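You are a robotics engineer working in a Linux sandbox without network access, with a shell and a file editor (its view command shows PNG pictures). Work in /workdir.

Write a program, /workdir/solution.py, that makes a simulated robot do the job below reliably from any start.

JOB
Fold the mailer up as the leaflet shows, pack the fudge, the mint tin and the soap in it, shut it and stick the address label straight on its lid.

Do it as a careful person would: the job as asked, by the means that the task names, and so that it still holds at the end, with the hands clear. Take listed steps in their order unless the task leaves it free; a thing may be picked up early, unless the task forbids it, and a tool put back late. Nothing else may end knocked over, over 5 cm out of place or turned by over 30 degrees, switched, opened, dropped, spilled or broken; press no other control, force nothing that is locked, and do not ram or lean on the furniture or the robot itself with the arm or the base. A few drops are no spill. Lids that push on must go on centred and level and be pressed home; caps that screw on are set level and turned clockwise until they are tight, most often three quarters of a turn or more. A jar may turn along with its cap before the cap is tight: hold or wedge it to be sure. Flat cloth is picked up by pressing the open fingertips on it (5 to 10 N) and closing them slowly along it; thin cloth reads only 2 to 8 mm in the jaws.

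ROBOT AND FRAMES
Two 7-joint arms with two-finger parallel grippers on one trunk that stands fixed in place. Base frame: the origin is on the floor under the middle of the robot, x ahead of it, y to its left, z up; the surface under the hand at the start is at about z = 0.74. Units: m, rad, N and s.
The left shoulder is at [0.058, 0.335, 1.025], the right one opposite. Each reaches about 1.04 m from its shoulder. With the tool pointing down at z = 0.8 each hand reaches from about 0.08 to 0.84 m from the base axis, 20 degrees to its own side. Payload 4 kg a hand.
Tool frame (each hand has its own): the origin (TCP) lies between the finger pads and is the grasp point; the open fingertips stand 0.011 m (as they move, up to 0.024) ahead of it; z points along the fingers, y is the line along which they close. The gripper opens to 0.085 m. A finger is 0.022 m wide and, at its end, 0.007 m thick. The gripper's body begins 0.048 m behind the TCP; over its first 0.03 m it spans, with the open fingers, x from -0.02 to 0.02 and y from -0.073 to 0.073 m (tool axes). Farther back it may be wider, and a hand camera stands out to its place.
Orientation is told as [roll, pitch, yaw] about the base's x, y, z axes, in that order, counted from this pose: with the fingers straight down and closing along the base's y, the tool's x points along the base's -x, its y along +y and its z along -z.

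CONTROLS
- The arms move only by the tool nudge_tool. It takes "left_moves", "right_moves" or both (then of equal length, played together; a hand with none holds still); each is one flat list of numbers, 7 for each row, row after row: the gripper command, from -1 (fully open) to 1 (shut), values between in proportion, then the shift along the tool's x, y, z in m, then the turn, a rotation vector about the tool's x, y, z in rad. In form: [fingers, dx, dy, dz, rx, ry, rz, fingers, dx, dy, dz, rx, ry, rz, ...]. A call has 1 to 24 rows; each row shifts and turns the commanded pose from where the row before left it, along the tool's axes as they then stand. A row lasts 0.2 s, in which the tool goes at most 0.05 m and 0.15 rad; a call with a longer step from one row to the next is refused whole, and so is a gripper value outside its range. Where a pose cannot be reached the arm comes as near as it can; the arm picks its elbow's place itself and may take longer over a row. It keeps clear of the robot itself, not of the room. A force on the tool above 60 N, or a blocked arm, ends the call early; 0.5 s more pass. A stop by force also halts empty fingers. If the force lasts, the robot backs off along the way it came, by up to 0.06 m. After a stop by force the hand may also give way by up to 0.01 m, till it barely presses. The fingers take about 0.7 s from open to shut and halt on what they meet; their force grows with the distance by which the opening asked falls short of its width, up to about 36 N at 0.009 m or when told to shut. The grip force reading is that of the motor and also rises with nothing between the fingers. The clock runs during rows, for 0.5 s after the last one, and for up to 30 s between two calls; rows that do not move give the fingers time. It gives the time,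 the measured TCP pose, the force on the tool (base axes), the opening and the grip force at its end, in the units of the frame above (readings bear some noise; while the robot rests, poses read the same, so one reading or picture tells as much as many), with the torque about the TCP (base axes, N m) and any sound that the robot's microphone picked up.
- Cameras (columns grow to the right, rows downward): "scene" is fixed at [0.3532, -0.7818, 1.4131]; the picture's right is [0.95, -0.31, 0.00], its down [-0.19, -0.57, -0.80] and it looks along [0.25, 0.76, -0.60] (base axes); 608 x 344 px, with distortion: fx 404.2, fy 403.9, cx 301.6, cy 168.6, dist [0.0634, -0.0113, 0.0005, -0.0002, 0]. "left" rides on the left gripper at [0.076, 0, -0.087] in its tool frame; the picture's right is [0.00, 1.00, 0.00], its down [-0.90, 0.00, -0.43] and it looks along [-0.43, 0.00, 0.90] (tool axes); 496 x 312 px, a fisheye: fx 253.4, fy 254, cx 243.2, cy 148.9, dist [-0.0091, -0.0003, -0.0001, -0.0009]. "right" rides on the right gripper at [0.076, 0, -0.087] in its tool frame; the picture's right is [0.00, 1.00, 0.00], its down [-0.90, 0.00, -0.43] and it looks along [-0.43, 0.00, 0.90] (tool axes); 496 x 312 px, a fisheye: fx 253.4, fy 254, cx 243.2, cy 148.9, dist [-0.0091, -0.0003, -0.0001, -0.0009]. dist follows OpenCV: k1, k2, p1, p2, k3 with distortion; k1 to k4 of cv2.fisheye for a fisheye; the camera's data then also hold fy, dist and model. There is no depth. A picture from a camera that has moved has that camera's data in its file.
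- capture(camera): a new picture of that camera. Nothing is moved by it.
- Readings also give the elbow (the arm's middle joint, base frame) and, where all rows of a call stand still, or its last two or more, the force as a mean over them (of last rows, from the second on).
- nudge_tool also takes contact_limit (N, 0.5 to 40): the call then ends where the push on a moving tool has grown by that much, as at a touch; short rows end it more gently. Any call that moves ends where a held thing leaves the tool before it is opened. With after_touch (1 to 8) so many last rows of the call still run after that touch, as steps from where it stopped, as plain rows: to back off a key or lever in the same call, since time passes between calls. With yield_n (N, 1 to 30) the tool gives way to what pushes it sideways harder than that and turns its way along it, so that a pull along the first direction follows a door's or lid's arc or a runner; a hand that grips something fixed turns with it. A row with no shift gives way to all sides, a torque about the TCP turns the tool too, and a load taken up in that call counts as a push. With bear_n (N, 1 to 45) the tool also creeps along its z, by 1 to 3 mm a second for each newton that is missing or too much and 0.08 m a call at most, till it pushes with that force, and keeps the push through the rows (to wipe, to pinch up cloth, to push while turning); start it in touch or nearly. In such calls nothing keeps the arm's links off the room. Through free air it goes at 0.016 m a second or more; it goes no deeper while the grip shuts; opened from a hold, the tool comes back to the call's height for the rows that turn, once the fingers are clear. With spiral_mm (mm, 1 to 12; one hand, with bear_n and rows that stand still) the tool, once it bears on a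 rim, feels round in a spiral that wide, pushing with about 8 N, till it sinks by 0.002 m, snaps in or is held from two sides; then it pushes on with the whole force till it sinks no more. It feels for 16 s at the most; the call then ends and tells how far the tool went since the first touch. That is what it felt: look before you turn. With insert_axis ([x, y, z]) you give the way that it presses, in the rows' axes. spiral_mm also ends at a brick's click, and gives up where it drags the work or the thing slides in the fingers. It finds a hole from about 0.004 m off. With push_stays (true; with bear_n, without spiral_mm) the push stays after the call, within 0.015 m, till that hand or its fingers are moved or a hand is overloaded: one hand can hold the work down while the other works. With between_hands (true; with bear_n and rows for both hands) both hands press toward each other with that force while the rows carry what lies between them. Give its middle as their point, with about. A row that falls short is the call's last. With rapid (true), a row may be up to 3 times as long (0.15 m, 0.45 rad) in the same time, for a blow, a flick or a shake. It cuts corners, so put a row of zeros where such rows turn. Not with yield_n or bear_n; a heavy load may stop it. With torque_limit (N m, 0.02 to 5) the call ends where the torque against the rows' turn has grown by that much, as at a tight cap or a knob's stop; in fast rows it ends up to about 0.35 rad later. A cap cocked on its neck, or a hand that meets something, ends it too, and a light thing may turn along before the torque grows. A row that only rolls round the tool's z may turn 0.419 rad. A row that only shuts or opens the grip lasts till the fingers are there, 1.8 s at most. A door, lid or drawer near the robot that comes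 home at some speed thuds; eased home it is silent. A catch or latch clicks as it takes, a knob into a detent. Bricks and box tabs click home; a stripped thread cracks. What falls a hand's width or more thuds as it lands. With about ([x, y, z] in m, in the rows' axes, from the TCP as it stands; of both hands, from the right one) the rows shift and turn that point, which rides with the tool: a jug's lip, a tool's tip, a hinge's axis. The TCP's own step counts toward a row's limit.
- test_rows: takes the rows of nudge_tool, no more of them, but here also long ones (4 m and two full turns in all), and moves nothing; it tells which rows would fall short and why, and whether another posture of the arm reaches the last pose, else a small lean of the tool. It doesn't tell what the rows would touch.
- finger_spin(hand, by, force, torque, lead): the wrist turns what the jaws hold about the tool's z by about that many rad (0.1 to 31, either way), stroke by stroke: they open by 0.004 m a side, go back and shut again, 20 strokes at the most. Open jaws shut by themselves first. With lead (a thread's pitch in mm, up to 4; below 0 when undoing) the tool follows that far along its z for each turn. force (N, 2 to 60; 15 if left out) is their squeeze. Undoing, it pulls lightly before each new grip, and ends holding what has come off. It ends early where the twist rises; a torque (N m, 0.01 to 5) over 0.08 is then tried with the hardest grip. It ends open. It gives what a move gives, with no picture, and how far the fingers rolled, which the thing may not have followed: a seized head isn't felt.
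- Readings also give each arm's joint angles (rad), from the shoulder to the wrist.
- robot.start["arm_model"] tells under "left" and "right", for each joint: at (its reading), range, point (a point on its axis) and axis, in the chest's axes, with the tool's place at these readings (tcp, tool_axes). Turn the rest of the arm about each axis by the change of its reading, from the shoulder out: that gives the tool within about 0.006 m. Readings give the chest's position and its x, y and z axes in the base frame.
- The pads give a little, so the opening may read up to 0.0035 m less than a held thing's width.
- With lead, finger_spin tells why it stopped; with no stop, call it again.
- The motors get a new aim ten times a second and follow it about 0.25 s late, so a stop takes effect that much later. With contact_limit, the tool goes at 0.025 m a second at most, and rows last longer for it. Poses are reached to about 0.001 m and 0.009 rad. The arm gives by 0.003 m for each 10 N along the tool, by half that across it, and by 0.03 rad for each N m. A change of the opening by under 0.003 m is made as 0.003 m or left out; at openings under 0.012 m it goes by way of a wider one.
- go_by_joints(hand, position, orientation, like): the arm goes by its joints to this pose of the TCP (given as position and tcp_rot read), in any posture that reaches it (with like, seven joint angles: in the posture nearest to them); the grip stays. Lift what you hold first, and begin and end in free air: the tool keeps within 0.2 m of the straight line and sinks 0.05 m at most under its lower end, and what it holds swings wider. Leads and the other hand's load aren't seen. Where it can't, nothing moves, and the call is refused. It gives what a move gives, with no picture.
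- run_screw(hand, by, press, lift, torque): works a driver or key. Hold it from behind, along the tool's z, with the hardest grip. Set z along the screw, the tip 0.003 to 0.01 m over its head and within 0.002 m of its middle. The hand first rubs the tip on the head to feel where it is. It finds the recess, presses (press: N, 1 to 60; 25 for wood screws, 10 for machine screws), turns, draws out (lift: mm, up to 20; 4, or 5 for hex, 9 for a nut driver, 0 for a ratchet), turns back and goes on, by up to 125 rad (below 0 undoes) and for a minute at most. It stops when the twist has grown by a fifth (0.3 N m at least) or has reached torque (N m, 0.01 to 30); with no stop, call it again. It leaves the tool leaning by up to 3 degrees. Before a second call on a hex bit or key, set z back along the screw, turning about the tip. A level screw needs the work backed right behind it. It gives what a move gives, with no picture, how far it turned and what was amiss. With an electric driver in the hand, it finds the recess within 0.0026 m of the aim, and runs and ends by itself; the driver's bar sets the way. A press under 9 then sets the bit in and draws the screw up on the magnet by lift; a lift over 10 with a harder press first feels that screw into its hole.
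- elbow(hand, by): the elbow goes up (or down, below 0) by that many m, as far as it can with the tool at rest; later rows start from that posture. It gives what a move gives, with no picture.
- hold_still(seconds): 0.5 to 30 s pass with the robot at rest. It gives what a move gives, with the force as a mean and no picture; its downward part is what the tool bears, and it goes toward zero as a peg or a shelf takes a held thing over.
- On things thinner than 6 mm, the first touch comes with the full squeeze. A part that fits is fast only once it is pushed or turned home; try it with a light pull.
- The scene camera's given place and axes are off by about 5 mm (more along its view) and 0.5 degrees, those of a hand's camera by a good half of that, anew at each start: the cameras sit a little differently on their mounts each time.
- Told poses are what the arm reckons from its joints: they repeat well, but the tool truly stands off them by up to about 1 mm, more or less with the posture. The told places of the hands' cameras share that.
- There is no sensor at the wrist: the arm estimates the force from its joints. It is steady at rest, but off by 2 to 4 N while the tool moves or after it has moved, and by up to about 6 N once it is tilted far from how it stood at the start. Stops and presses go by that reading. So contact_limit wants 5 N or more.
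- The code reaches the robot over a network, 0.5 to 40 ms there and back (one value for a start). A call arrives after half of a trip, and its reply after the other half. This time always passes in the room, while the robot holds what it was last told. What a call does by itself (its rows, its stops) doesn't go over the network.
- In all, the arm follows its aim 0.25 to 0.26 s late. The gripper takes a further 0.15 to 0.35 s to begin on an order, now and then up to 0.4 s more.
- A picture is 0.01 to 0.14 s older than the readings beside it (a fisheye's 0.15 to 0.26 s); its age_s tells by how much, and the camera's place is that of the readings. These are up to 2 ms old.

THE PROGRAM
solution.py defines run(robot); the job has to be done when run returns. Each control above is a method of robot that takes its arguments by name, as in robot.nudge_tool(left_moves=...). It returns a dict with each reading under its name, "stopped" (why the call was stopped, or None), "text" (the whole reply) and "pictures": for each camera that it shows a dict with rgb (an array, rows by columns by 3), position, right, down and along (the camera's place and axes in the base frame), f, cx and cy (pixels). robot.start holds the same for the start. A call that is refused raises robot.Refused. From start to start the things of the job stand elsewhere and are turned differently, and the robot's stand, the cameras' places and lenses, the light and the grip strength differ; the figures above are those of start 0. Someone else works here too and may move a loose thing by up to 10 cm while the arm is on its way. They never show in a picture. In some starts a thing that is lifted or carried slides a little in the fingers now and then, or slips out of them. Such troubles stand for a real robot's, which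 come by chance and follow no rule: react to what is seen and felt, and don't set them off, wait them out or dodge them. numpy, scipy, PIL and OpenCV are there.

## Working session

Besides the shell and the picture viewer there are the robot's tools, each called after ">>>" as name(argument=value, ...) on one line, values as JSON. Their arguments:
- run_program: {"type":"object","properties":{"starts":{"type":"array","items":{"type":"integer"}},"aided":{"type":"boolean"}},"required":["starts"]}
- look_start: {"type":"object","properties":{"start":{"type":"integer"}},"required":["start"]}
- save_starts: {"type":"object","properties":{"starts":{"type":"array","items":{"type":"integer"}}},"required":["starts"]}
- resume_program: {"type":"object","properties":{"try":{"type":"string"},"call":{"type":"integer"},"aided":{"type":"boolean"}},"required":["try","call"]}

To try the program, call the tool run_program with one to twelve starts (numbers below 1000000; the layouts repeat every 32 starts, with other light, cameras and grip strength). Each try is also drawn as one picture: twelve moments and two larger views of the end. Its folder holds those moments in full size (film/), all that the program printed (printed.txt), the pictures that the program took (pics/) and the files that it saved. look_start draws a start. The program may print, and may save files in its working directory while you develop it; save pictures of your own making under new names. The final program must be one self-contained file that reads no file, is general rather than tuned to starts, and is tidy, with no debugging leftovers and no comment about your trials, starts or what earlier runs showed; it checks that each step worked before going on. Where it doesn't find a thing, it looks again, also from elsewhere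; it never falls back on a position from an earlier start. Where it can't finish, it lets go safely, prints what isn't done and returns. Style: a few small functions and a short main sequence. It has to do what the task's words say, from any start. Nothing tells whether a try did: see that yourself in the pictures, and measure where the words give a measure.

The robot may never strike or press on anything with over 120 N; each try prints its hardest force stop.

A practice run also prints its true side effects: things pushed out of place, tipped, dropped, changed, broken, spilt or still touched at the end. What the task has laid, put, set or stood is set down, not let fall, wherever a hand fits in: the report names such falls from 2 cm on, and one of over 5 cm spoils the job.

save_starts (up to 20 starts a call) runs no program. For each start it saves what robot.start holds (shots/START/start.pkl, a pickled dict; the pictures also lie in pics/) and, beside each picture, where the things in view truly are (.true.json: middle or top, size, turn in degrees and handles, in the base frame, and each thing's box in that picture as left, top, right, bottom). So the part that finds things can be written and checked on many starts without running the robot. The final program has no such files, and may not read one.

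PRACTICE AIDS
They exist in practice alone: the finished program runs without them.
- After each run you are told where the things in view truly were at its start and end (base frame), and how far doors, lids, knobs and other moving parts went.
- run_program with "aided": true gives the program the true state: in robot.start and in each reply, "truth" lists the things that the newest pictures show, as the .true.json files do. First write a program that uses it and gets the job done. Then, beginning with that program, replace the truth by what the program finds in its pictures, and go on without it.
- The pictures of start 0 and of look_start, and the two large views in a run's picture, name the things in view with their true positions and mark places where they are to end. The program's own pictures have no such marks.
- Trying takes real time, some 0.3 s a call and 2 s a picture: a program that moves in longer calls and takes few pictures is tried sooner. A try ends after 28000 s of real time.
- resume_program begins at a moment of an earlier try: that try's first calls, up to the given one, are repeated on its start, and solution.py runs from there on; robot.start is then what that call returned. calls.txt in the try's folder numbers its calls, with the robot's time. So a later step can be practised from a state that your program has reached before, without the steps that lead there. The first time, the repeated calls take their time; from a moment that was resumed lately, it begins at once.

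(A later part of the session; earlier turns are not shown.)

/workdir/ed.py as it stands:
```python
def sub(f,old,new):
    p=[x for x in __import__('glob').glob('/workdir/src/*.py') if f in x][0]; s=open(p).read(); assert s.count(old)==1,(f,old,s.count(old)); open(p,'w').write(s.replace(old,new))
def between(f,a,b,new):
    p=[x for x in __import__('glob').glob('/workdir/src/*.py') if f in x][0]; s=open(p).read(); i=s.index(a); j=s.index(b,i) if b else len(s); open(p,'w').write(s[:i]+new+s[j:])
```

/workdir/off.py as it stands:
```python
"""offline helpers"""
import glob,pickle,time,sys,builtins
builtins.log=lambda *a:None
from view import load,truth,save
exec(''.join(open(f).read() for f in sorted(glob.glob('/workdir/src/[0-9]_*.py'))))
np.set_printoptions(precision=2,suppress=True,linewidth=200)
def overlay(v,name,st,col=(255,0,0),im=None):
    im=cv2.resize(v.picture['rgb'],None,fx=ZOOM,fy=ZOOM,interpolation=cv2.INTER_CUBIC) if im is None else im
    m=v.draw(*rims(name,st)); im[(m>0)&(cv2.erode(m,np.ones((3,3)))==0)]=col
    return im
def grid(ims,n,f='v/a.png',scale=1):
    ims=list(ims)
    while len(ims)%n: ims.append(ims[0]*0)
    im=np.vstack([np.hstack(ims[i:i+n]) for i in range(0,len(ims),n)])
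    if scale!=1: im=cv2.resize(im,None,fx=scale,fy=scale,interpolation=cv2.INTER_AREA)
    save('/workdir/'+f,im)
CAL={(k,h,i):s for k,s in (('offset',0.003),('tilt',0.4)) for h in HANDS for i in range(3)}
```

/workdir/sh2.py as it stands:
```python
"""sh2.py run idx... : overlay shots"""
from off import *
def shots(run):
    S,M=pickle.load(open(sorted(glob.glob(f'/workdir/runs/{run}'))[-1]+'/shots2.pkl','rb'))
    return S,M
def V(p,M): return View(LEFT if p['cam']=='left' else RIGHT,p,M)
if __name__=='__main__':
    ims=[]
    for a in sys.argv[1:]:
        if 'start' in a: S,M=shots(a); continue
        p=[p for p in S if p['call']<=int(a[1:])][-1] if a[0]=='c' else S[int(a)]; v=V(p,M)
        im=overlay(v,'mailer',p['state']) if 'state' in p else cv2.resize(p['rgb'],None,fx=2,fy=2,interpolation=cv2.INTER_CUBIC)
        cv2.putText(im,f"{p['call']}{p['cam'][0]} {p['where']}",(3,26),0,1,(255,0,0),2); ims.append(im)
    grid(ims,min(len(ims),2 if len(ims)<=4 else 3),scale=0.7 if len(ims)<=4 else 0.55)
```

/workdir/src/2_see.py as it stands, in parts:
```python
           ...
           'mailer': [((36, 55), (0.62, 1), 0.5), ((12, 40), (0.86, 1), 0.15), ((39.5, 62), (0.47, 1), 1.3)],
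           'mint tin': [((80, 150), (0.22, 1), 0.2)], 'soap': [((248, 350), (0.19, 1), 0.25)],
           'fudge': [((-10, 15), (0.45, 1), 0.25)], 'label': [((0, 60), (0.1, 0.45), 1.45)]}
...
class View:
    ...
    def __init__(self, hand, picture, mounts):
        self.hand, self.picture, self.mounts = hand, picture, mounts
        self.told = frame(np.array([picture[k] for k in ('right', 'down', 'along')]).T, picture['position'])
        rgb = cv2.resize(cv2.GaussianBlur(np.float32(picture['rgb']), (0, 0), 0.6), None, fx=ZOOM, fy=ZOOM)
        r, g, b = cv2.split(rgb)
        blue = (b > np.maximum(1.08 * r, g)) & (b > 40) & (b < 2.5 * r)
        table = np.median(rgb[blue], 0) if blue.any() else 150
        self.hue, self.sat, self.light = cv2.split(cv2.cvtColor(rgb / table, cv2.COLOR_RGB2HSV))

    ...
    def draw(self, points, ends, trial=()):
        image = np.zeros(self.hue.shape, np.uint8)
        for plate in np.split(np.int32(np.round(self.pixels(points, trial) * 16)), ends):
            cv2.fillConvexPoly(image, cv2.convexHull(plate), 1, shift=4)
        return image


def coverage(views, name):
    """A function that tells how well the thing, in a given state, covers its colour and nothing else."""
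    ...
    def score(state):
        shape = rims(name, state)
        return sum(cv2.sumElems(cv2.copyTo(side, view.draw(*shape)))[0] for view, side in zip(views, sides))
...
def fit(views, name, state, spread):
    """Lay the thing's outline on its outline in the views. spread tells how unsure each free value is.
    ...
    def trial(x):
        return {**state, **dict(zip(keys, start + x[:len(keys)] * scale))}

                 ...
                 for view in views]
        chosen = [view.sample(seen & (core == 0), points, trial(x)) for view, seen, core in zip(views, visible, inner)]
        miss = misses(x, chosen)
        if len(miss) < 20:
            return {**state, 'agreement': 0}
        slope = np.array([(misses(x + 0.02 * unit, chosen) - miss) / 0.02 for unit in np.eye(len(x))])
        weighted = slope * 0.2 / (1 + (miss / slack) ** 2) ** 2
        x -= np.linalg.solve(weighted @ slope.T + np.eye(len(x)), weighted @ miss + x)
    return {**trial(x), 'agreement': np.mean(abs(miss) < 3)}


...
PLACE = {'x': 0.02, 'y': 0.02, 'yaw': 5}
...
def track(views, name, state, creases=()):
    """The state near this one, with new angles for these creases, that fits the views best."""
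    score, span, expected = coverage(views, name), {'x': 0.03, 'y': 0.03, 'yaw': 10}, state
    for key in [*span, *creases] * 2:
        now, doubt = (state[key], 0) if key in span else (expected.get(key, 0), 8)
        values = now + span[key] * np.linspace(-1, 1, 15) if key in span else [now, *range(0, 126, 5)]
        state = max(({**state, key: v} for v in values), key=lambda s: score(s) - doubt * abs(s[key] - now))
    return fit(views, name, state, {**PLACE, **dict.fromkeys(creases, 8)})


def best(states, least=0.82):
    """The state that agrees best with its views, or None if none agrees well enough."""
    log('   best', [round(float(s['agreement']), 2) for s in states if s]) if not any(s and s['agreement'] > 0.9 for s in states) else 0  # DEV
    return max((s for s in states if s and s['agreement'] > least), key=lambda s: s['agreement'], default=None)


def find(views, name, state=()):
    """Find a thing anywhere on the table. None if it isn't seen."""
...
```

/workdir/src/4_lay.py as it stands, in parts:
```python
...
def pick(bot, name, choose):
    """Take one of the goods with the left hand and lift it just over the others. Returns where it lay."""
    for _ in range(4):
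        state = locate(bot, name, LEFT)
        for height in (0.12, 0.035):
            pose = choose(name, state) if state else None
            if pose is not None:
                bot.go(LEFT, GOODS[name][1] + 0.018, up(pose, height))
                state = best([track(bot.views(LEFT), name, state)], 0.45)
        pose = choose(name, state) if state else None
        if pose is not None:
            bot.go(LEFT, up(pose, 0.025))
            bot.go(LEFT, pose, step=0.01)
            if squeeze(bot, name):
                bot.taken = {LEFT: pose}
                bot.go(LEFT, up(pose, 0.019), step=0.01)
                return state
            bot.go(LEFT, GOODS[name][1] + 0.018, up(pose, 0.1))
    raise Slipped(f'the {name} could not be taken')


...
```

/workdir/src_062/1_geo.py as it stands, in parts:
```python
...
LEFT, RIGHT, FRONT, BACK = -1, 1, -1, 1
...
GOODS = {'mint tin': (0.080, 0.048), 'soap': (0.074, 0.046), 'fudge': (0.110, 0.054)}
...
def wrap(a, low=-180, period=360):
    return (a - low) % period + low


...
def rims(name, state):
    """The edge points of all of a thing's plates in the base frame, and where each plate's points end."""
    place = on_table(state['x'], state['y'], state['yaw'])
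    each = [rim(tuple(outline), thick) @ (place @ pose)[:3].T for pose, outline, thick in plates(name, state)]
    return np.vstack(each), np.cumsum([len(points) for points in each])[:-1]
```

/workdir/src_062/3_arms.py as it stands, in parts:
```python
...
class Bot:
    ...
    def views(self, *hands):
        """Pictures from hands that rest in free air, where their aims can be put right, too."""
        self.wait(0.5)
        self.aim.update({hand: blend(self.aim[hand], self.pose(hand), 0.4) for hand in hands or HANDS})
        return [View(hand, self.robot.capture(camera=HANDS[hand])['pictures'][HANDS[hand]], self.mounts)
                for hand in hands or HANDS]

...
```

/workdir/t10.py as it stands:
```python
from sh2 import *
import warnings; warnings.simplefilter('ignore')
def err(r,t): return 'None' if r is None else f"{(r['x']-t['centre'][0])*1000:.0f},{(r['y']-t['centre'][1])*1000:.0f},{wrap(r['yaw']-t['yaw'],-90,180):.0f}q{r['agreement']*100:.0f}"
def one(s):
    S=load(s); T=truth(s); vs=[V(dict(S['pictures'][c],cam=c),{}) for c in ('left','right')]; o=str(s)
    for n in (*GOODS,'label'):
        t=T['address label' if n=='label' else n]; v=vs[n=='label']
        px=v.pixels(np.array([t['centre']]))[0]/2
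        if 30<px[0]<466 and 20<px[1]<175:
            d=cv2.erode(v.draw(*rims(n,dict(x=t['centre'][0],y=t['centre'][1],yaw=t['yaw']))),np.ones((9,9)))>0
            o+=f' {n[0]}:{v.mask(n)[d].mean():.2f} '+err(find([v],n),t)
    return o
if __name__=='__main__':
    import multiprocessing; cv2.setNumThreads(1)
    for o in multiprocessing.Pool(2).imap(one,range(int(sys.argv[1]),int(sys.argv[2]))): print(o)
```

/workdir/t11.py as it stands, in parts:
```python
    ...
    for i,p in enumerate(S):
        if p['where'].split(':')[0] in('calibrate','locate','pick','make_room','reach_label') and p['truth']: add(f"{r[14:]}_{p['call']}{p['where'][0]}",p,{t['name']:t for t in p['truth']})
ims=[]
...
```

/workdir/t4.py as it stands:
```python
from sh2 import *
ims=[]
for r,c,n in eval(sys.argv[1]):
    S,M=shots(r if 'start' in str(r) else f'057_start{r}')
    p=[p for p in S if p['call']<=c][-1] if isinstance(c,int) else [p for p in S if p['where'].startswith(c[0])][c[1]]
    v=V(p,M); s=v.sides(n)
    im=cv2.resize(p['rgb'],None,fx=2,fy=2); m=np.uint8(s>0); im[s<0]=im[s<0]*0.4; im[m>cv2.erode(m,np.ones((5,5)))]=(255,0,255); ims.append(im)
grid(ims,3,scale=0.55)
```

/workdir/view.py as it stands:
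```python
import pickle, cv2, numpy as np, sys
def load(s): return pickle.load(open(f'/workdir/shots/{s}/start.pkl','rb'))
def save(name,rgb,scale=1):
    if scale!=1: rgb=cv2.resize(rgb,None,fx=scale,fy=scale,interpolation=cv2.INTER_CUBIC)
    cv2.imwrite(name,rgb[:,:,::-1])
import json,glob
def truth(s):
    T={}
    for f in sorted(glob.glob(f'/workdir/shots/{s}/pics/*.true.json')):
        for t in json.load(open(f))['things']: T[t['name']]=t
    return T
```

View /workdir/v/a.png

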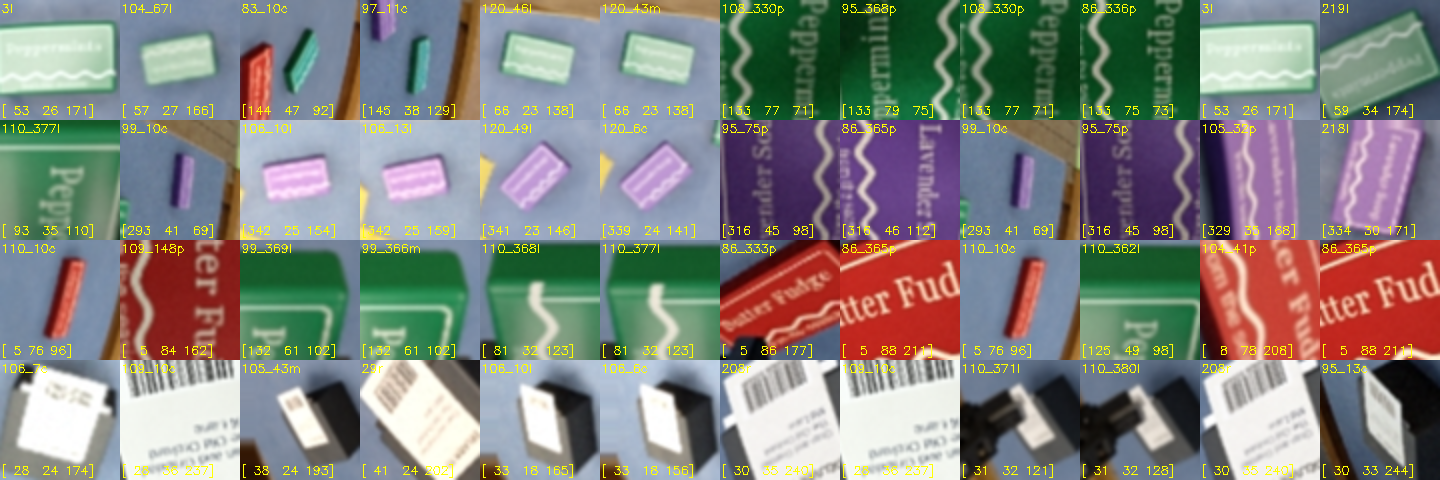

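```bash
cd /workdir && python3 - <<'E'
from ed import *
between('2_see',"           'mint tin': [((80","def distance_to","""           'mint tin': [((70, 155), (0.2, 1), 0.2), ((50, 70), (0.18, 0.42), 1.2)],
           'soap': [((248, 354), (0.17, 1), 0.25)],
           'fudge': [((-10, 15), (0.45, 1), 0.25)],
           'label': [((0, 60), (0.1, 0.45), 1.45)]}


""")
E
cat > t12.py <<'E'
"""goods/label finders on all recorded pictures"""
from sh2 import *
import warnings; warnings.simplefilter('ignore')
def one(run):
    S,M=shots(run); o=run; n_=0
    for i,p in enumerate(S):
        w=p['where'].split(':')[0]
        if w not in('locate','pick','make_room') and i>1 or not p['truth']: continue
        v=V(p,M); T={t['name']:t for t in p['truth']}
        names=[n for n in GOODS if n in T and abs(T[n]['centre'][2]-.748)<.002] if p['cam']=='left' else ['label']
        if w=='pick': names=[min(names,key=lambda n:norm(np.subtract(T[n]['centre'],np.array(p['position'])+0.15*np.array(p['along']))))]
        for n in names:
            t=T.get('address label' if n=='label' else n)
            if not t: continue
            r=track([v],n,dict(x=t['centre'][0]+.003,y=t['centre'][1]-.003,yaw=t['yaw']+3)) if w=='pick' else find([v],n); n_+=1
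            e=None if r is None else np.array([(r['x']-t['centre'][0])*1000,(r['y']-t['centre'][1])*1000,wrap(r['yaw']-t['yaw'],-90,180),r['agreement']])
            if e is None or norm(e[:2])>(2.5 if w=='pick' else 8) or abs(e[2])>(1.5 if w=='pick' else 4) or e[3]<.85: o+=f"\n  {p['call']} {w} {n} {e}"
    return o+f' n={n_}'
if __name__=='__main__':
    import multiprocessing; cv2.setNumThreads(1)
    for o in multiprocessing.Pool(2).imap(one,[r[5:] for a in sys.argv[1:] for r in sorted(glob.glob('runs/'+a+'*'))]): print(o)
E
OMP_NUM_THREADS=1 python3 t10.py 208 209 2>/dev/null; OMP_NUM_THREADS=1 python3 t10.py 219 220 2>/dev/null;  OMP_NUM_THREADS=1 python3 t10.py 3 4 2>/dev/null; time OMP_NUM_THREADS=1 python3 t12.py 062 057
```

```text
208 m:0.99 0,2,-0q100 s:0.91 -1,1,0q100 l:0.99 3,2,0q100
219 m:0.80 4,-4,1q100 f:0.88 6,-7,-1q99 l:0.98 2,-2,0q100
3 m:0.76 -3,-2,-1q100 f:0.87 2,-2,-0q100 l:1.00 -1,-1,-0q99
062_start100
  51 pick soap [0.11 1.7  0.21 0.81]
  71 pick mint tin [0.75 2.28 0.14 0.8 ]
  335 pick mint tin [ 0.87  3.23 -0.01  0.97]
  338 pick mint tin [0.26 3.01 0.65 0.79]
  364 pick soap [1.52 2.37 0.04 0.97] n=50
062_start101
  28 pick soap [-2.43 -1.2  -0.45  0.97]
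  31 pick soap [-1.72 -1.41 -0.27  0.75]
  51 pick mint tin [-0.72  0.64  0.67  0.77]
  316 pick mint tin [-0.45 -0.15  0.57  0.8 ]
  319 pick mint tin [-0.88  1.3   0.75  0.77]
  345 pick soap [-1.6  -2.62  0.01  0.97]
  348 pick soap [-0.85 -2.62  0.3   0.55] n=46
062_start103
  32 pick soap [0.18 1.2  0.55 0.78]
  53 pick mint tin [-0.82  0.8  -0.21  0.8 ]
  359 pick mint tin [0.15 1.28 0.09 0.77]
  388 pick soap [2.08 3.77 0.14 0.67]
  408 pick soap [ 0.37  1.04 -2.23  0.81]
  461 pick fudge [-0.22 -0.77 -0.27  0.67]
  464 pick fudge [-0.77 -0.97 -0.46  0.64]
  487 pick fudge [ 0.28  2.14 -0.18  0.66]
  490 pick fudge [ 0.56  2.61 -0.41  0.63]
  516 pick fudge [0.81 2.82 0.66 0.62]
  542 pick fudge [0.26 2.95 0.34 0.63] n=63
062_start104
  41 pick soap [0.25 0.88 0.73 0.84]
  76 pick mint tin [-0.98  1.15  0.3   0.8 ]
  420 pick mint tin [-0.46  1.5   0.17  0.83]
  530 pick fudge [ 0.38  0.36 -0.17  0.83] n=97
062_start105
  49 pick soap [ 2.34 -0.95 -0.23  1.  ]
  52 pick soap [ 2.49 -0.74  0.11  0.95]
  371 pick mint tin [ 1.19  3.13 -0.3   0.73]
  426 pick fudge [ 2.34  1.05 -0.54  1.  ]
  429 pick fudge [ 2.28  1.1  -0.47  1.  ] n=50
062_start106 n=13
062_start108
  327 pick mint tin [2.82 0.37 0.37 0.97]
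  330 pick mint tin [ 2.85  0.95 -0.62  0.81]
  376 pick soap [1.62 2.15 0.6  0.97] n=40
062_start109
  51 pick mint tin [0.49 1.73 0.29 0.84]
  88 pick fudge [-0.72  2.28  0.33  0.65]
  108 pick fudge [-1.59 -0.72  0.47  0.66]
  125 pick fudge [-0.66  1.25  0.01  0.83]
  128 pick fudge [-1.09  2.43 -0.05  0.65]
  148 pick fudge [-1.48 -0.46  0.77  0.63]
  168 pick fudge [-0.82  2.03  0.24  0.65] n=68
062_start110
  31 pick mint tin [0.34 1.09 0.68 0.8 ]
  342 pick mint tin [-0.21  1.56  0.14  0.8 ]
  359 make_room fudge None
  362 locate fudge None
  365 locate fudge None
  368 locate soap None
  368 locate fudge None
  374 locate fudge None
  377 locate soap None
  377 locate fudge None n=47
062_start120
  32 pick mint tin [1.03 1.51 0.48 0.8 ]
  393 pick mint tin [1.85 2.25 0.26 0.97]
  396 pick mint tin [1.63 2.2  1.41 0.83] n=67
062_start97 n=15
062_start99
  48 pick mint tin [-0.09  2.52  0.21  0.97]
  346 pick mint tin [-0.96  2.54 -0.25  0.97]
  349 pick mint tin [-1.67  2.41 -0.25  0.96]
  366 make_room fudge None
  369 locate fudge None
  372 locate fudge None n=39
057_start64 n=57
057_start65 n=15
057_start67 n=23
057_start75
  392 pick soap [-1.29  1.29 -1.29  0.  ] n=41
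057_start83
  332 pick mint tin [-1.84  0.08  0.43  0.83]
  361 pick soap [-0.22  3.31 -0.39  0.95]
  391 pick fudge [ 1.7  -2.08 -0.1   1.  ] n=49
057_start86
  31 pick mint tin [0.25 3.04 0.   0.99]
  42 make_room soap [-0.68  2.02  8.32  1.  ]
  45 locate soap [15.11  8.65 89.97  0.84]
  48 locate soap None
  51 pick soap [-2.36  3.7   3.12  0.9 ]
  54 pick soap [-3.6   4.02  0.27  0.8 ]
  65 make_room soap [17.09  6.57 88.22  0.84]
  68 locate soap [ 8.81 -2.76 58.88  1.  ]
  74 locate soap None
  80 pick soap [-1.43  3.47  0.62  0.95]
  83 pick soap [-3.29  3.23  0.2   0.83]
  327 make_room soap [-4.76  1.78 -4.61  1.  ]
  333 pick mint tin [0.51 2.96 0.15 1.  ]
  336 pick mint tin [0.93 3.2  0.23 0.84]
  362 pick soap [-1.73  2.71  0.01  1.  ]
  365 pick soap [-1.67  2.15  1.34  0.83] n=61
057_start88 n=48
057_start95
  52 pick mint tin [-0.62  0.4   2.06  0.97]
  75 pick soap [ 1.08  0.75 -0.76  0.8 ]
  368 pick mint tin [-2.99  1.38 -0.41  0.84] n=52
real	2m50.717s
user	5m18.027s
sys	0m2.295s
```

```bash
cd /workdir && python3 t4.py "(86,42,'soap'),(86,48,'soap'),(86,51,'soap'),(86,54,'soap'),('062_start101',348,'soap'),('062_start103',388,'soap')"
```

```text
(no output)
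```

View /workdir/v/a.png

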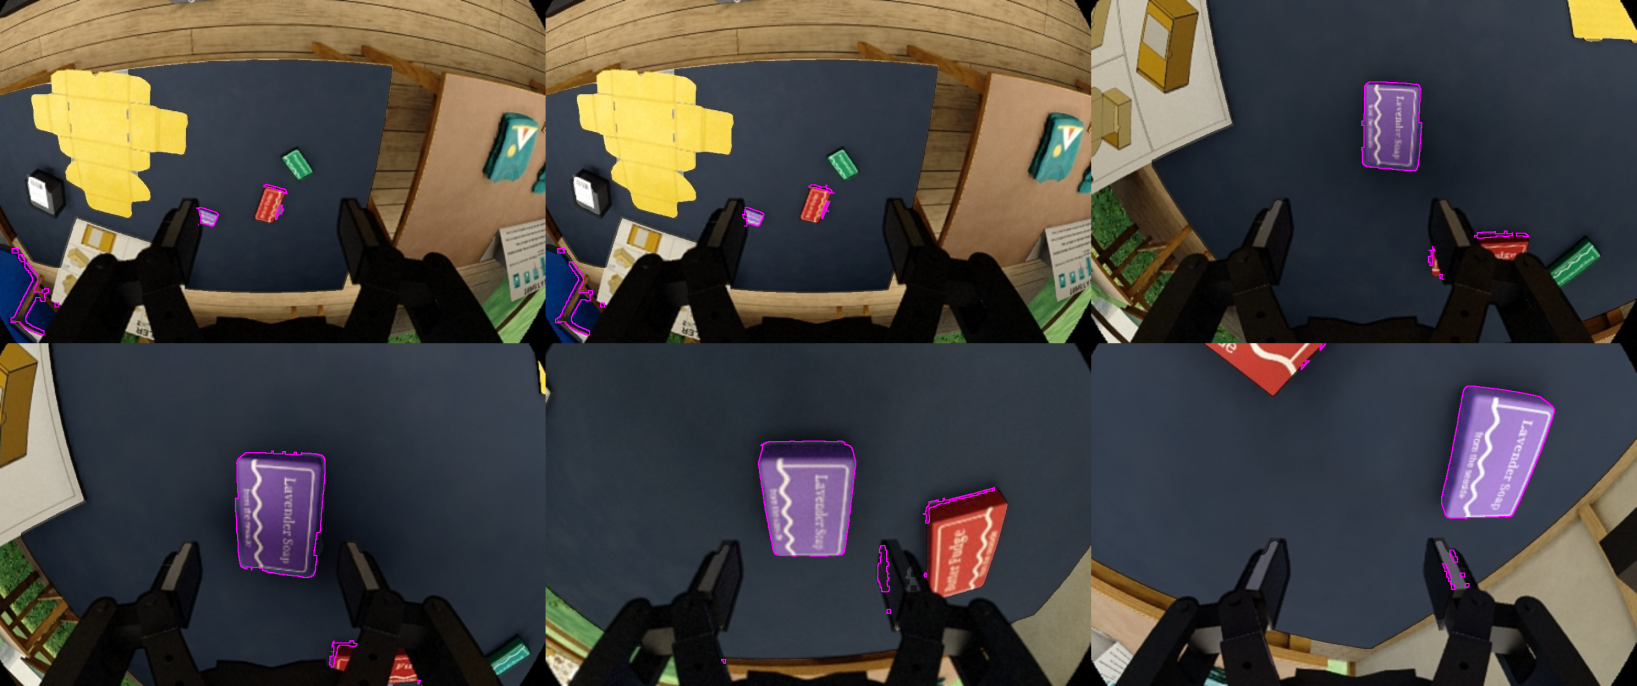

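```bash
cd /workdir && python3 - <<'E'
from ed import *
sub('2_see',"[((248, 354), (0.17, 1), 0.25)]","[((248, 350), (0.19, 1), 0.25)]")
E
cat > t13.py <<'E'
from sh2 import *
import warnings; warnings.simplefilter('ignore')
def one(run):
    S,M=shots(run); R=[]
    for i,p in enumerate(S):
        w=p['where'].split(':')[0]
        if w not in('locate','make_room') and i>1 or not p['truth']: continue
        v=V(p,M); T={t['name']:t for t in p['truth']}
        for n in [n for n in GOODS if n in T and abs(T[n]['centre'][2]-.748)<.002] if p['cam']=='left' else ['label']:
            t=T.get('address label' if n=='label' else n)
            if not t: continue
            r=find([v],n)
            if r is None: R.append((n,0,run,p['call'],None)); continue
            e=np.array([(r['x']-t['centre'][0])*1000,(r['y']-t['centre'][1])*1000,wrap(r['yaw']-t['yaw'],-90,180),r['agreement']])
            R.append((n,coverage([v],n)(r)/v.draw(*rims(n,r)).sum(),run,p['call'],e))
    return R
if __name__=='__main__':
    import multiprocessing; cv2.setNumThreads(1)
    R=sum(multiprocessing.Pool(2).map(one,[r[5:] for a in sys.argv[1:] for r in sorted(glob.glob('runs/'+a+'*'))]),[])
    for n in (*GOODS,'label'):
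        L=sorted([r for r in R if r[0]==n],key=lambda r:r[1]); print(n,len(L),np.percentile([r[1] for r in L],[10,50,90]),[r[2:4] for r in L if r[4] is None])
        for r in [r for r in L if r[4] is not None][:9]: print('   ',round(r[1],2),*r[2:])
E
time OMP_NUM_THREADS=1 python3 t13.py 062 057
```

```text
mint tin 197 [0.77 0.84 0.9 ] []
    0.71 062_start100 22 [ 0.83 -0.93 -0.25  1.  ]
    0.71 062_start100 25 [ 0.63 -0.7  -2.11  1.  ]
    0.71 062_start100 45 [ 0.67 -0.45  2.67  1.  ]
    0.72 062_start100 5 [ 0.77 -1.03  2.13  1.  ]
    0.72 062_start100 42 [ 0.75 -0.56  1.45  1.  ]
    0.73 062_start106 16 [ 0.14 -7.84  1.95  1.  ]
    0.73 062_start100 65 [ 0.87 -0.99 -0.43  1.  ]
    0.73 062_start100 62 [ 0.68 -0.78  3.48  1.  ]
    0.75 062_start109 99 [-2.87 -0.74  0.57  1.  ]
soap 238 [0.73 0.8  0.89] [('062_start110', 368), ('062_start110', 377), ('057_start86', 42), ('057_start86', 45)]
    0.34 057_start86 68 [10.48  7.98 83.95  0.88]
    0.39 057_start86 65 [17.21  5.83 87.58  0.84]
    0.41 057_start86 48 [ 5.28  0.02 66.62  0.88]
    0.48 057_start86 74 [ 2.23 -1.79 18.14  1.  ]
    0.54 057_start86 71 [-0.73  0.72 -0.61  1.  ]
    0.56 057_start86 77 [-1.54  0.1  -6.22  1.  ]
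    0.64 062_start101 313 [-1.15  1.46  0.52  0.98]
    0.65 062_start101 310 [-1.55  1.33 -0.73  1.  ]
    0.65 062_start110 374 [1.27 1.52 5.49 1.  ]
fudge 282 [0.76 0.86 0.89] [('062_start110', 359), ('062_start110', 362), ('062_start110', 365), ('062_start110', 368), ('062_start110', 374), ('062_start110', 377), ('062_start99', 366), ('062_start99', 369), ('062_start99', 372)]
    0.72 062_start103 507 [-0.06  0.86  0.32  1.  ]
    0.72 062_start103 481 [-0.41  1.09 -0.27  1.  ]
    0.73 062_start103 536 [-0.42  0.99 -0.17  1.  ]
    0.73 062_start103 458 [-0.73  0.04  1.83  1.  ]
    0.73 062_start103 484 [-0.87  0.46  0.2   1.  ]
    0.73 062_start109 79 [0.87 1.15 0.26 1.  ]
    0.73 062_start109 139 [-0.04  2.03 -0.19  1.  ]
    0.74 062_start109 82 [0.86 0.92 0.46 1.  ]
    0.74 062_start109 102 [ 0.27  1.4  -0.23  1.  ]
label 26 [0.86 0.97 0.99] []
    0.75 062_start120 7 [1.05 0.31 0.43 1.  ]
    0.81 062_start103 7 [ 0.54 -0.22  0.36  1.  ]
    0.84 062_start120 563 [-0.04 -0.42  0.4   1.  ]
    0.88 062_start100 484 [-0.16  0.41 -0.13  1.  ]
    0.89 062_start100 6 [-0.17  0.35 -0.18  1.  ]
    0.9 057_start75 7 [-3.05 -0.65 -0.35  1.  ]
    0.91 057_start88 7 [ 0.46 -1.18  0.12  1.  ]
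    0.94 057_start75 512 [-2.58 -0.55 -0.14  1.  ]
    0.94 062_start108 7 [0.86 0.36 0.19 1.  ]
real	2m26.554s
user	4m36.029s
sys	0m1.793s
```

```bash
cd /workdir && python3 - <<'E'
from ed import *
sub('4_lay',"for height in (0.12, 0.035):","for height, measure in ((0.12, find), (0.035, track)):")
sub('4_lay',"state = best([track(bot.views(LEFT), name, state)], 0.45)","state = best([measure(bot.views(LEFT), name, state)], 0.45)")
E
sed -e "s/if w not in('locate','pick','make_room') and i>1 or not p\['truth'\]: continue/if w!='pick' or S[i-1]['where'].startswith('pick'): continue/" -e "s/ if w=='pick' else find(\[v\],n)/ if 0 else find([v],n)/" -e "s/2.5 if w/4 if w/" t12.py > t14.py; time OMP_NUM_THREADS=1 python3 t14.py 062 057
```

```text
062_start100 n=6
062_start101
  316 pick mint tin None n=6
062_start103
  461 pick fudge None
  487 pick fudge None
  513 pick fudge None
  539 pick fudge None n=10
062_start104 n=11
062_start105 n=6
062_start106 n=0
062_start108
  327 pick mint tin [ 591.93 -256.87  -53.8     1.  ] n=5
062_start109
  85 pick fudge None
  105 pick fudge None n=8
062_start110
  339 pick mint tin [722.89 183.16  10.11   1.  ] n=3
062_start120 n=6
062_start97 n=1
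062_start99 n=3
057_start64 n=7
057_start65 n=1
057_start67 n=2
057_start75 n=5
057_start83 n=6
057_start86
  51 pick soap [-2.19  3.57  2.9   0.94]
  80 pick soap [-1.7   3.41  1.55  0.94] n=6
057_start88 n=1
057_start95
  52 pick mint tin [-0.63  0.41  2.    0.97] n=6
real	0m25.080s
user	0m44.955s
sys	0m1.070s
```

```bash
cd /workdir && python3 t4.py "('062_start101',316,'mint tin'),('062_start108',327,'mint tin'),('062_start110',339,'mint tin'),('062_start103',461,'fudge'),('062_start109',85,'fudge'),('062_start109',88,'fudge')"
```

```text
(no output)
```

View /workdir/v/a.png

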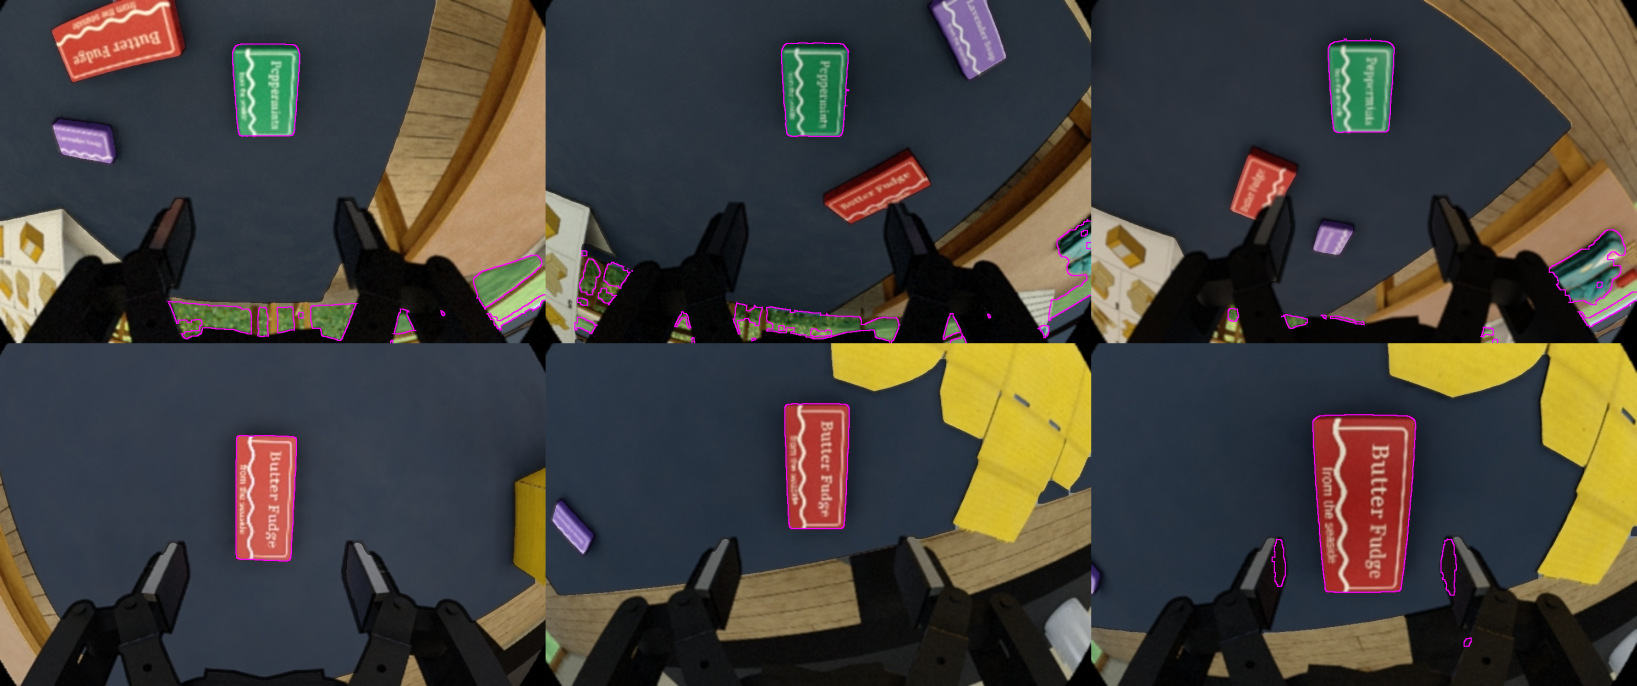

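```bash
cd /workdir && python3 - <<'E'
from ed import *
sub('2_see',"return {**trial(x), 'agreement': np.mean(abs(miss) < 3)}","return {**trial(x), 'agreement': np.mean(abs(miss) < 3), 'support': np.sum(abs(miss) < 3) / len(points), 'sup1': np.sum(abs(miss) < 1) / len(points)}")
sub('2_see',"[:6]]","[:12]]")
sub('2_see',"else 6]","else 12]")
E
cat > t13.py <<'E'
from sh2 import *
import off
import warnings; warnings.simplefilter('ignore')
off.best=lambda s,l=0: s
def one(run):
    S,M=shots(run); R=[]
    for i,p in enumerate(S):
        w=p['where'].split(':')[0]
        if w not in('locate','make_room','pick') and i>1 or not p['truth']: continue
        if w=='locate' and S[i-1]['where'].startswith('make_room'): continue
        v=V(p,M); T={t['name']:t for t in p['truth']}
        names=list(GOODS) if p['cam']=='left' else ['label']
        if w=='pick': names=[min([n for n in names if n in T],key=lambda n:norm(np.subtract(T[n]['centre'],np.array(p['position'])+0.15*np.array(p['along']))))]
        if w=='pick' and S[i-1]['where'].startswith('pick'): w='close'
        for n in names:
            t=T.get('address label' if n=='label' else n)
            if t and n!='label' and abs(t['centre'][2]-.748)>.002: continue
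            for r in find([v],n):
                if r['agreement']==0: continue
                e=np.array([(r['x']-t['centre'][0])*1000,(r['y']-t['centre'][1])*1000,wrap(r['yaw']-t['yaw'],-90,180)]) if t else np.ones(3)*999
                R.append((n,norm(e)<25,round(r['support'],2),round(r['sup1'],2),round(r['agreement'],2),w,run,p['call'],e))
    return R
if __name__=='__main__':
    import multiprocessing; cv2.setNumThreads(1)
    R=sum(multiprocessing.Pool(2).map(one,[r[5:] for a in sys.argv[1:] for r in sorted(glob.glob('runs/'+a+'*'))]),[])
    for n in (*GOODS,'label'):
        for w in (('locate','make_room','calibrate'),('pick',),('close',)):
            L=sorted([r for r in R if r[0]==n and r[5] in w],key=lambda r:r[2]); print(n,w[0],len(L),sum(not r[1] for r in L))
            for r in [r for r in L if r[1]][:3]+[r for r in L if not r[1]][-4:]: print('   ',*r[1:])
E
time OMP_NUM_THREADS=1 python3 t13.py 062 057
```

```text
mint tin locate 134 0
    True 0.48 0.44 1.0 locate 062_start104 61 [-1.53 -1.81 -0.28]
    True 0.48 0.43 1.0 make_room 062_start104 411 [-0.64 -1.29  0.18]
    True 0.48 0.43 1.0 make_room 062_start99 340 [-0.09 -0.88  0.59]
mint tin pick 36 6
    True 0.42 0.38 0.81 pick 062_start101 316 [-0.44 -0.15  0.48]
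    True 0.43 0.35 1.0 pick 057_start64 364 [ 1.28  1.21 -0.28]
    True 0.44 0.38 0.92 pick 062_start103 356 [ 0.12  0.69 -0.11]
    False 0.25 0.12 0.94 pick 062_start108 327 [605.87  98.09  37.63]
    False 0.26 0.25 1.0 pick 062_start108 327 [ 591.93 -256.87  -53.8 ]
    False 0.26 0.21 1.0 pick 062_start110 339 [722.89 183.16  10.11]
    False 0.26 0.1 0.5 pick 057_start64 364 [ 606.5  -134.49   15.92]
mint tin close 47 17
    True 0.34 0.16 0.66 close 062_start105 371 [ 1.44  1.99 -0.33]
    True 0.39 0.22 0.76 close 062_start101 51 [-0.71  0.68  0.5 ]
    True 0.39 0.24 0.76 close 062_start101 319 [-0.87  1.31  0.71]
    False 0.24 0.15 1.0 close 057_start67 51 [578.38 471.08 -66.45]
    False 0.25 0.18 1.0 close 057_start86 336 [ 559.36 -193.98   72.26]
    False 0.27 0.2 0.92 close 062_start108 330 [ 551.58 -270.26   79.83]
    False 0.29 0.17 0.95 close 057_start86 31 [ 570.13 -219.71   34.16]
soap locate 157 3
    True 0.34 0.23 1.0 locate 057_start86 74 [ 2.23 -1.79 18.14]
    True 0.38 0.31 1.0 make_room 062_start110 359 [ 0.95 -1.22 -0.77]
    True 0.39 0.31 1.0 locate 062_start110 365 [ 2.01 -1.02 -1.62]
    False 0.25 0.22 0.84 make_room 057_start86 65 [17.21  5.83 87.58]
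    False 0.3 0.12 0.88 locate 057_start86 48 [ 5.28  0.02 66.62]
    False 0.35 0.19 0.7 make_room 057_start86 42 [-2.79 15.67 87.84]
soap pick 30 0
    True 0.45 0.36 0.9 pick 062_start101 345 [-1.67 -3.14  0.12]
    True 0.46 0.38 0.89 pick 057_start95 72 [-1.01  0.18  0.49]
    True 0.48 0.37 0.97 pick 062_start100 364 [1.53 2.39 0.02]
soap close 29 0
    True 0.25 0.23 0.66 close 062_start103 388 [2.02 3.84 0.06]
    True 0.33 0.21 0.64 close 062_start101 348 [-0.8  -2.55  0.49]
    True 0.38 0.23 0.73 close 062_start101 31 [-1.66 -1.3   0.11]
fudge locate 174 0
    True 0.45 0.4 1.0 make_room 057_start86 327 [ 0.93  1.03 -0.31]
    True 0.47 0.45 1.0 calibrate 062_start109 5 [ 0.78 -0.66  0.18]
    True 0.47 0.46 1.0 make_room 062_start109 22 [ 0.83 -0.92  0.51]
fudge pick 39 0
    True 0.34 0.32 0.66 pick 062_start103 487 [-0.87 -1.48 -0.33]
    True 0.35 0.33 0.67 pick 062_start103 513 [-0.42 -1.24  0.59]
    True 0.35 0.32 0.67 pick 062_start103 539 [-0.87 -1.28  0.4 ]
fudge close 39 0
    True 0.32 0.23 0.64 close 062_start103 464 [-0.8  -1.07 -0.19]
    True 0.32 0.23 0.63 close 062_start103 490 [ 0.56  2.61 -0.41]
    True 0.32 0.23 0.63 close 062_start103 516 [-0.61 -1.51  0.49]
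label locate 51 25
    True 0.96 0.87 1.0 calibrate 062_start106 7 [-2.72  0.45 -0.63]
    True 0.99 0.92 1.0 calibrate 062_start99 6 [ 0.56  0.79 -0.05]
    True 1.0 0.97 1.0 calibrate 062_start100 6 [-0.17  0.35 -0.18]
    False 0.7 0.3 0.71 locate 062_start108 496 [420.35 192.41 -81.99]
    False 0.73 0.3 0.73 calibrate 062_start108 7 [419.1  191.97 -82.39]
    False 0.77 0.52 0.77 calibrate 062_start101 6 [360.37 289.91 -88.32]
    False 0.84 0.5 0.84 locate 062_start108 496 [430.52 258.52 -13.1 ]
label pick 0 0
label close 0 0
real	2m32.466s
user	4m47.033s
sys	0m1.391s
```

```bash
cd /workdir && python3 - <<'E'
from ed import *
sub('2_see',", 'support': np.sum(abs(miss) < 3) / len(points), 'sup1': np.sum(abs(miss) < 1) / len(points)}","}")
sub('2_see',"[:12]]","[:12]]")
sub('2_see',"""    score, span, expected = coverage(views, name), {'x': 0.03, 'y': 0.03, 'yaw': 10}, state
""","""    score, expected = coverage(views, name), state
    span = {'x': 0.03, 'y': 0.03, 'yaw': 84 if name in GOODS else 10}
""")
sub('2_see',"[:1 if name == 'mailer' else 12]","[:1 if name == 'mailer' else None]")
sub('4_lay',"for height, measure in ((0.12, find), (0.035, track)):","for height in (0.12, 0.035):")
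sub('4_lay',"state = best([measure(bot.views(LEFT), name, state)], 0.45)","state = best([track(bot.views(LEFT), name, state)], 0.45)")
E
sed -e "s/yaw=t\['yaw'\]+3/yaw=t['yaw']+np.random.uniform(-90,90)/" -e "s/+.003/+.015/" -e "s/2.5 if w/4 if w/" -e "s/e\[3\]<.85/e[3]<(.65 if w=='pick' else .9)/" t12.py > t14.py; time OMP_NUM_THREADS=1 python3 t14.py 062 057
```

```text
062_start100 n=50
062_start101
  339 make_room soap [-2.13  1.21  4.75  1.  ]
  348 pick soap [-1.53 -2.43 -2.82  0.64]
  397 pick fudge [  9.24   3.11 -15.17   0.28] n=46
062_start103
  32 pick soap [ 1.3  -1.85  2.19  0.72]
  388 pick soap [ 2.03  3.84 -0.1   0.63]
  408 pick soap [-1.2   1.5  -0.09  0.61]
  464 pick fudge [ 0.64  3.28 -0.3   0.64]
  490 pick fudge [ 0.62  2.12 -1.27  0.61]
  516 pick fudge [-11.41  23.06 -40.82   0.11]
  542 pick fudge [-1.21 -1.46  0.26  0.63] n=63
062_start104
  504 pick fudge [-0.28 -0.49  1.71  0.92] n=97
062_start105
  429 pick fudge [-8.2   0.97 -0.38  0.6 ] n=50
062_start106 n=13
062_start108 n=40
062_start109
  85 pick fudge [-0.63  0.36  1.9   0.88]
  88 pick fudge [-6.98 -9.23 17.45  0.23]
  108 pick fudge [-6.55 -7.71 16.29  0.23]
  125 pick fudge [-0.87 -0.06 -2.06  0.87]
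  128 pick fudge [ -2.8   13.86 -15.84   0.21]
  165 pick fudge [-1.03 -0.03 -2.01  0.85]
  168 pick fudge [-0.83 -0.16  2.87  0.63] n=68
062_start110
  63 make_room soap [ 1.57 -0.63  4.09  1.  ]
  359 make_room fudge None
  362 locate fudge None
  365 locate fudge None
  368 locate soap None
  368 locate fudge None
  371 locate soap [ 0.4  -1.36  5.51  1.  ]
  374 locate soap [0.85 1.98 6.73 1.  ]
  374 locate fudge None
  377 locate soap None
  377 locate fudge None
  380 locate soap [ 0.95 -1.61  4.83  1.  ] n=47
062_start120
  396 pick mint tin [-16.71 -11.6   89.93   0.62]
  454 pick fudge [ -1.01  11.76 -19.1    0.21] n=67
062_start97 n=15
062_start99
  366 make_room fudge None
  369 locate fudge None
  372 locate fudge None n=39
057_start64 n=57
057_start65 n=15
057_start67 n=23
057_start75 n=41
057_start83 n=49
057_start86
  42 make_room soap None
  45 locate soap None
  48 locate soap [-0.9   1.64 10.52  1.  ]
  54 pick soap [-3.46  4.24 -0.12  0.79]
  65 make_room soap [ 3.41 -2.07 19.13  1.  ]
  68 locate soap [ 1.39  0.84 12.67  1.  ]
  71 locate soap [-1.43  0.63 -4.33  1.  ]
  74 locate soap [ 1.45  0.5  12.27  1.  ]
  77 locate soap [-1.31  0.49 -4.5   1.  ]
  80 pick soap [-1.72  3.4   1.69  0.94]
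  83 pick soap [-3.01  3.06  1.02  0.83]
  336 pick mint tin [ 3.02  4.68 -0.38  0.84] n=61
057_start88 n=48
057_start95
  52 pick mint tin [-0.62  0.37  2.29  0.97] n=52
real	2m34.992s
user	4m48.380s
sys	0m1.691s
```

```bash
cd /workdir && python3 - <<'E'
from ed import *
between('2_see',"    score, expected = coverage(views, name), state","    return fit(views, name, state, {**PLACE","""    score, expected, steps = coverage(views, name), state, np.linspace(-1, 1, 15)
    moves = {'x': 0.03 * steps, 'y': 0.03 * steps, 'yaw': np.r_[10 * steps, 84 * steps if name in GOODS else []]}
    for key in [*moves, *creases] * 2:
        now, doubt = (state[key], 0) if key in moves else (expected.get(key, 0), 8)
        values = now + moves[key] if key in moves else [now, *range(0, 126, 5)]
        state = max(({**state, key: v} for v in values), key=lambda s: score(s) - doubt * abs(s[key] - now))
""")
E
sed -i -e "s/np.random.uniform(-90,90)/np.random.uniform(-90,90)*(.06 if S[i-1]['where'].startswith('pick') else 1)/" -e "s/+.015/+.007/" t14.py; time OMP_NUM_THREADS=1 python3 t14.py 062 057; ./mk2
```

```text
062_start100 n=50
062_start101
  348 pick soap [-0.73 -2.53  0.31  0.52] n=46
062_start103
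  388 pick soap [2.02 3.84 0.04 0.65]
  408 pick soap [-1.2   1.5  -0.09  0.61]
  434 pick fudge [  5.02  17.65 -28.48   0.23]
  464 pick fudge [-0.8  -1.05 -0.3   0.64]
  490 pick fudge [ 0.55  2.6  -0.37  0.64]
  516 pick fudge [0.73 2.63 0.99 0.63]
  542 pick fudge [0.25 2.94 0.38 0.63] n=63
062_start104 n=97
062_start105 n=50
062_start106 n=13
062_start108 n=40
062_start109
  128 pick fudge [-1.09  2.43 -0.05  0.65] n=68
062_start110
  359 make_room fudge None
  362 locate fudge None
  365 locate fudge None
  368 locate soap None
  368 locate fudge None
  374 locate soap [1.27 1.52 5.49 1.  ]
  374 locate fudge None
  377 locate soap None
  377 locate fudge None n=47
062_start120 n=67
062_start97 n=15
062_start99
  366 make_room fudge None
  369 locate fudge None
  372 locate fudge None n=39
057_start64 n=57
057_start65 n=15
057_start67 n=23
057_start75
  392 pick soap [-1.57  1.29 -0.12  0.  ] n=41
057_start83 n=49
057_start86
  42 make_room soap None
  45 locate soap None
  48 locate soap [-0.56  1.42 12.78  1.  ]
  51 pick soap [-2.18  3.59  2.9   0.96]
  54 pick soap [-3.46  3.96  0.52  0.83]
  65 make_room soap [ 1.38  1.6  11.96  1.  ]
  68 locate soap [ 4.84 -0.12 31.88  0.98]
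  74 locate soap [0.04 0.5  5.45 1.  ]
  77 locate soap [-1.54  0.1  -6.22  1.  ]
  83 pick soap [-3.28  3.22  0.24  0.85] n=61
057_start88 n=48
057_start95
  52 pick mint tin [-0.64  0.43  1.87  0.97] n=52
1232 lines
real	2m53.096s
user	5m25.217s
sys	0m2.203s
```

```bash
cd /workdir && python3 - <<'E'
from view import *
import os,collections
C=collections.Counter()
for s in os.listdir('shots'):
    for n,t in truth(s).items():
        if n in('soap','fudge','mint tin','address label','mailer'): C[n,tuple(t['size'])]+=1
print(C)
E
cp -r src src_064
```

```text
Counter({('mailer', (0.196, 0.118, 0.003)): 52, ('fudge', (0.11, 0.054, 0.016)): 52, ('mint tin', (0.08, 0.048, 0.016)): 52, ('soap', (0.074, 0.046, 0.016)): 52, ('address label', (0.076, 0.1, 0.0)): 52})
```

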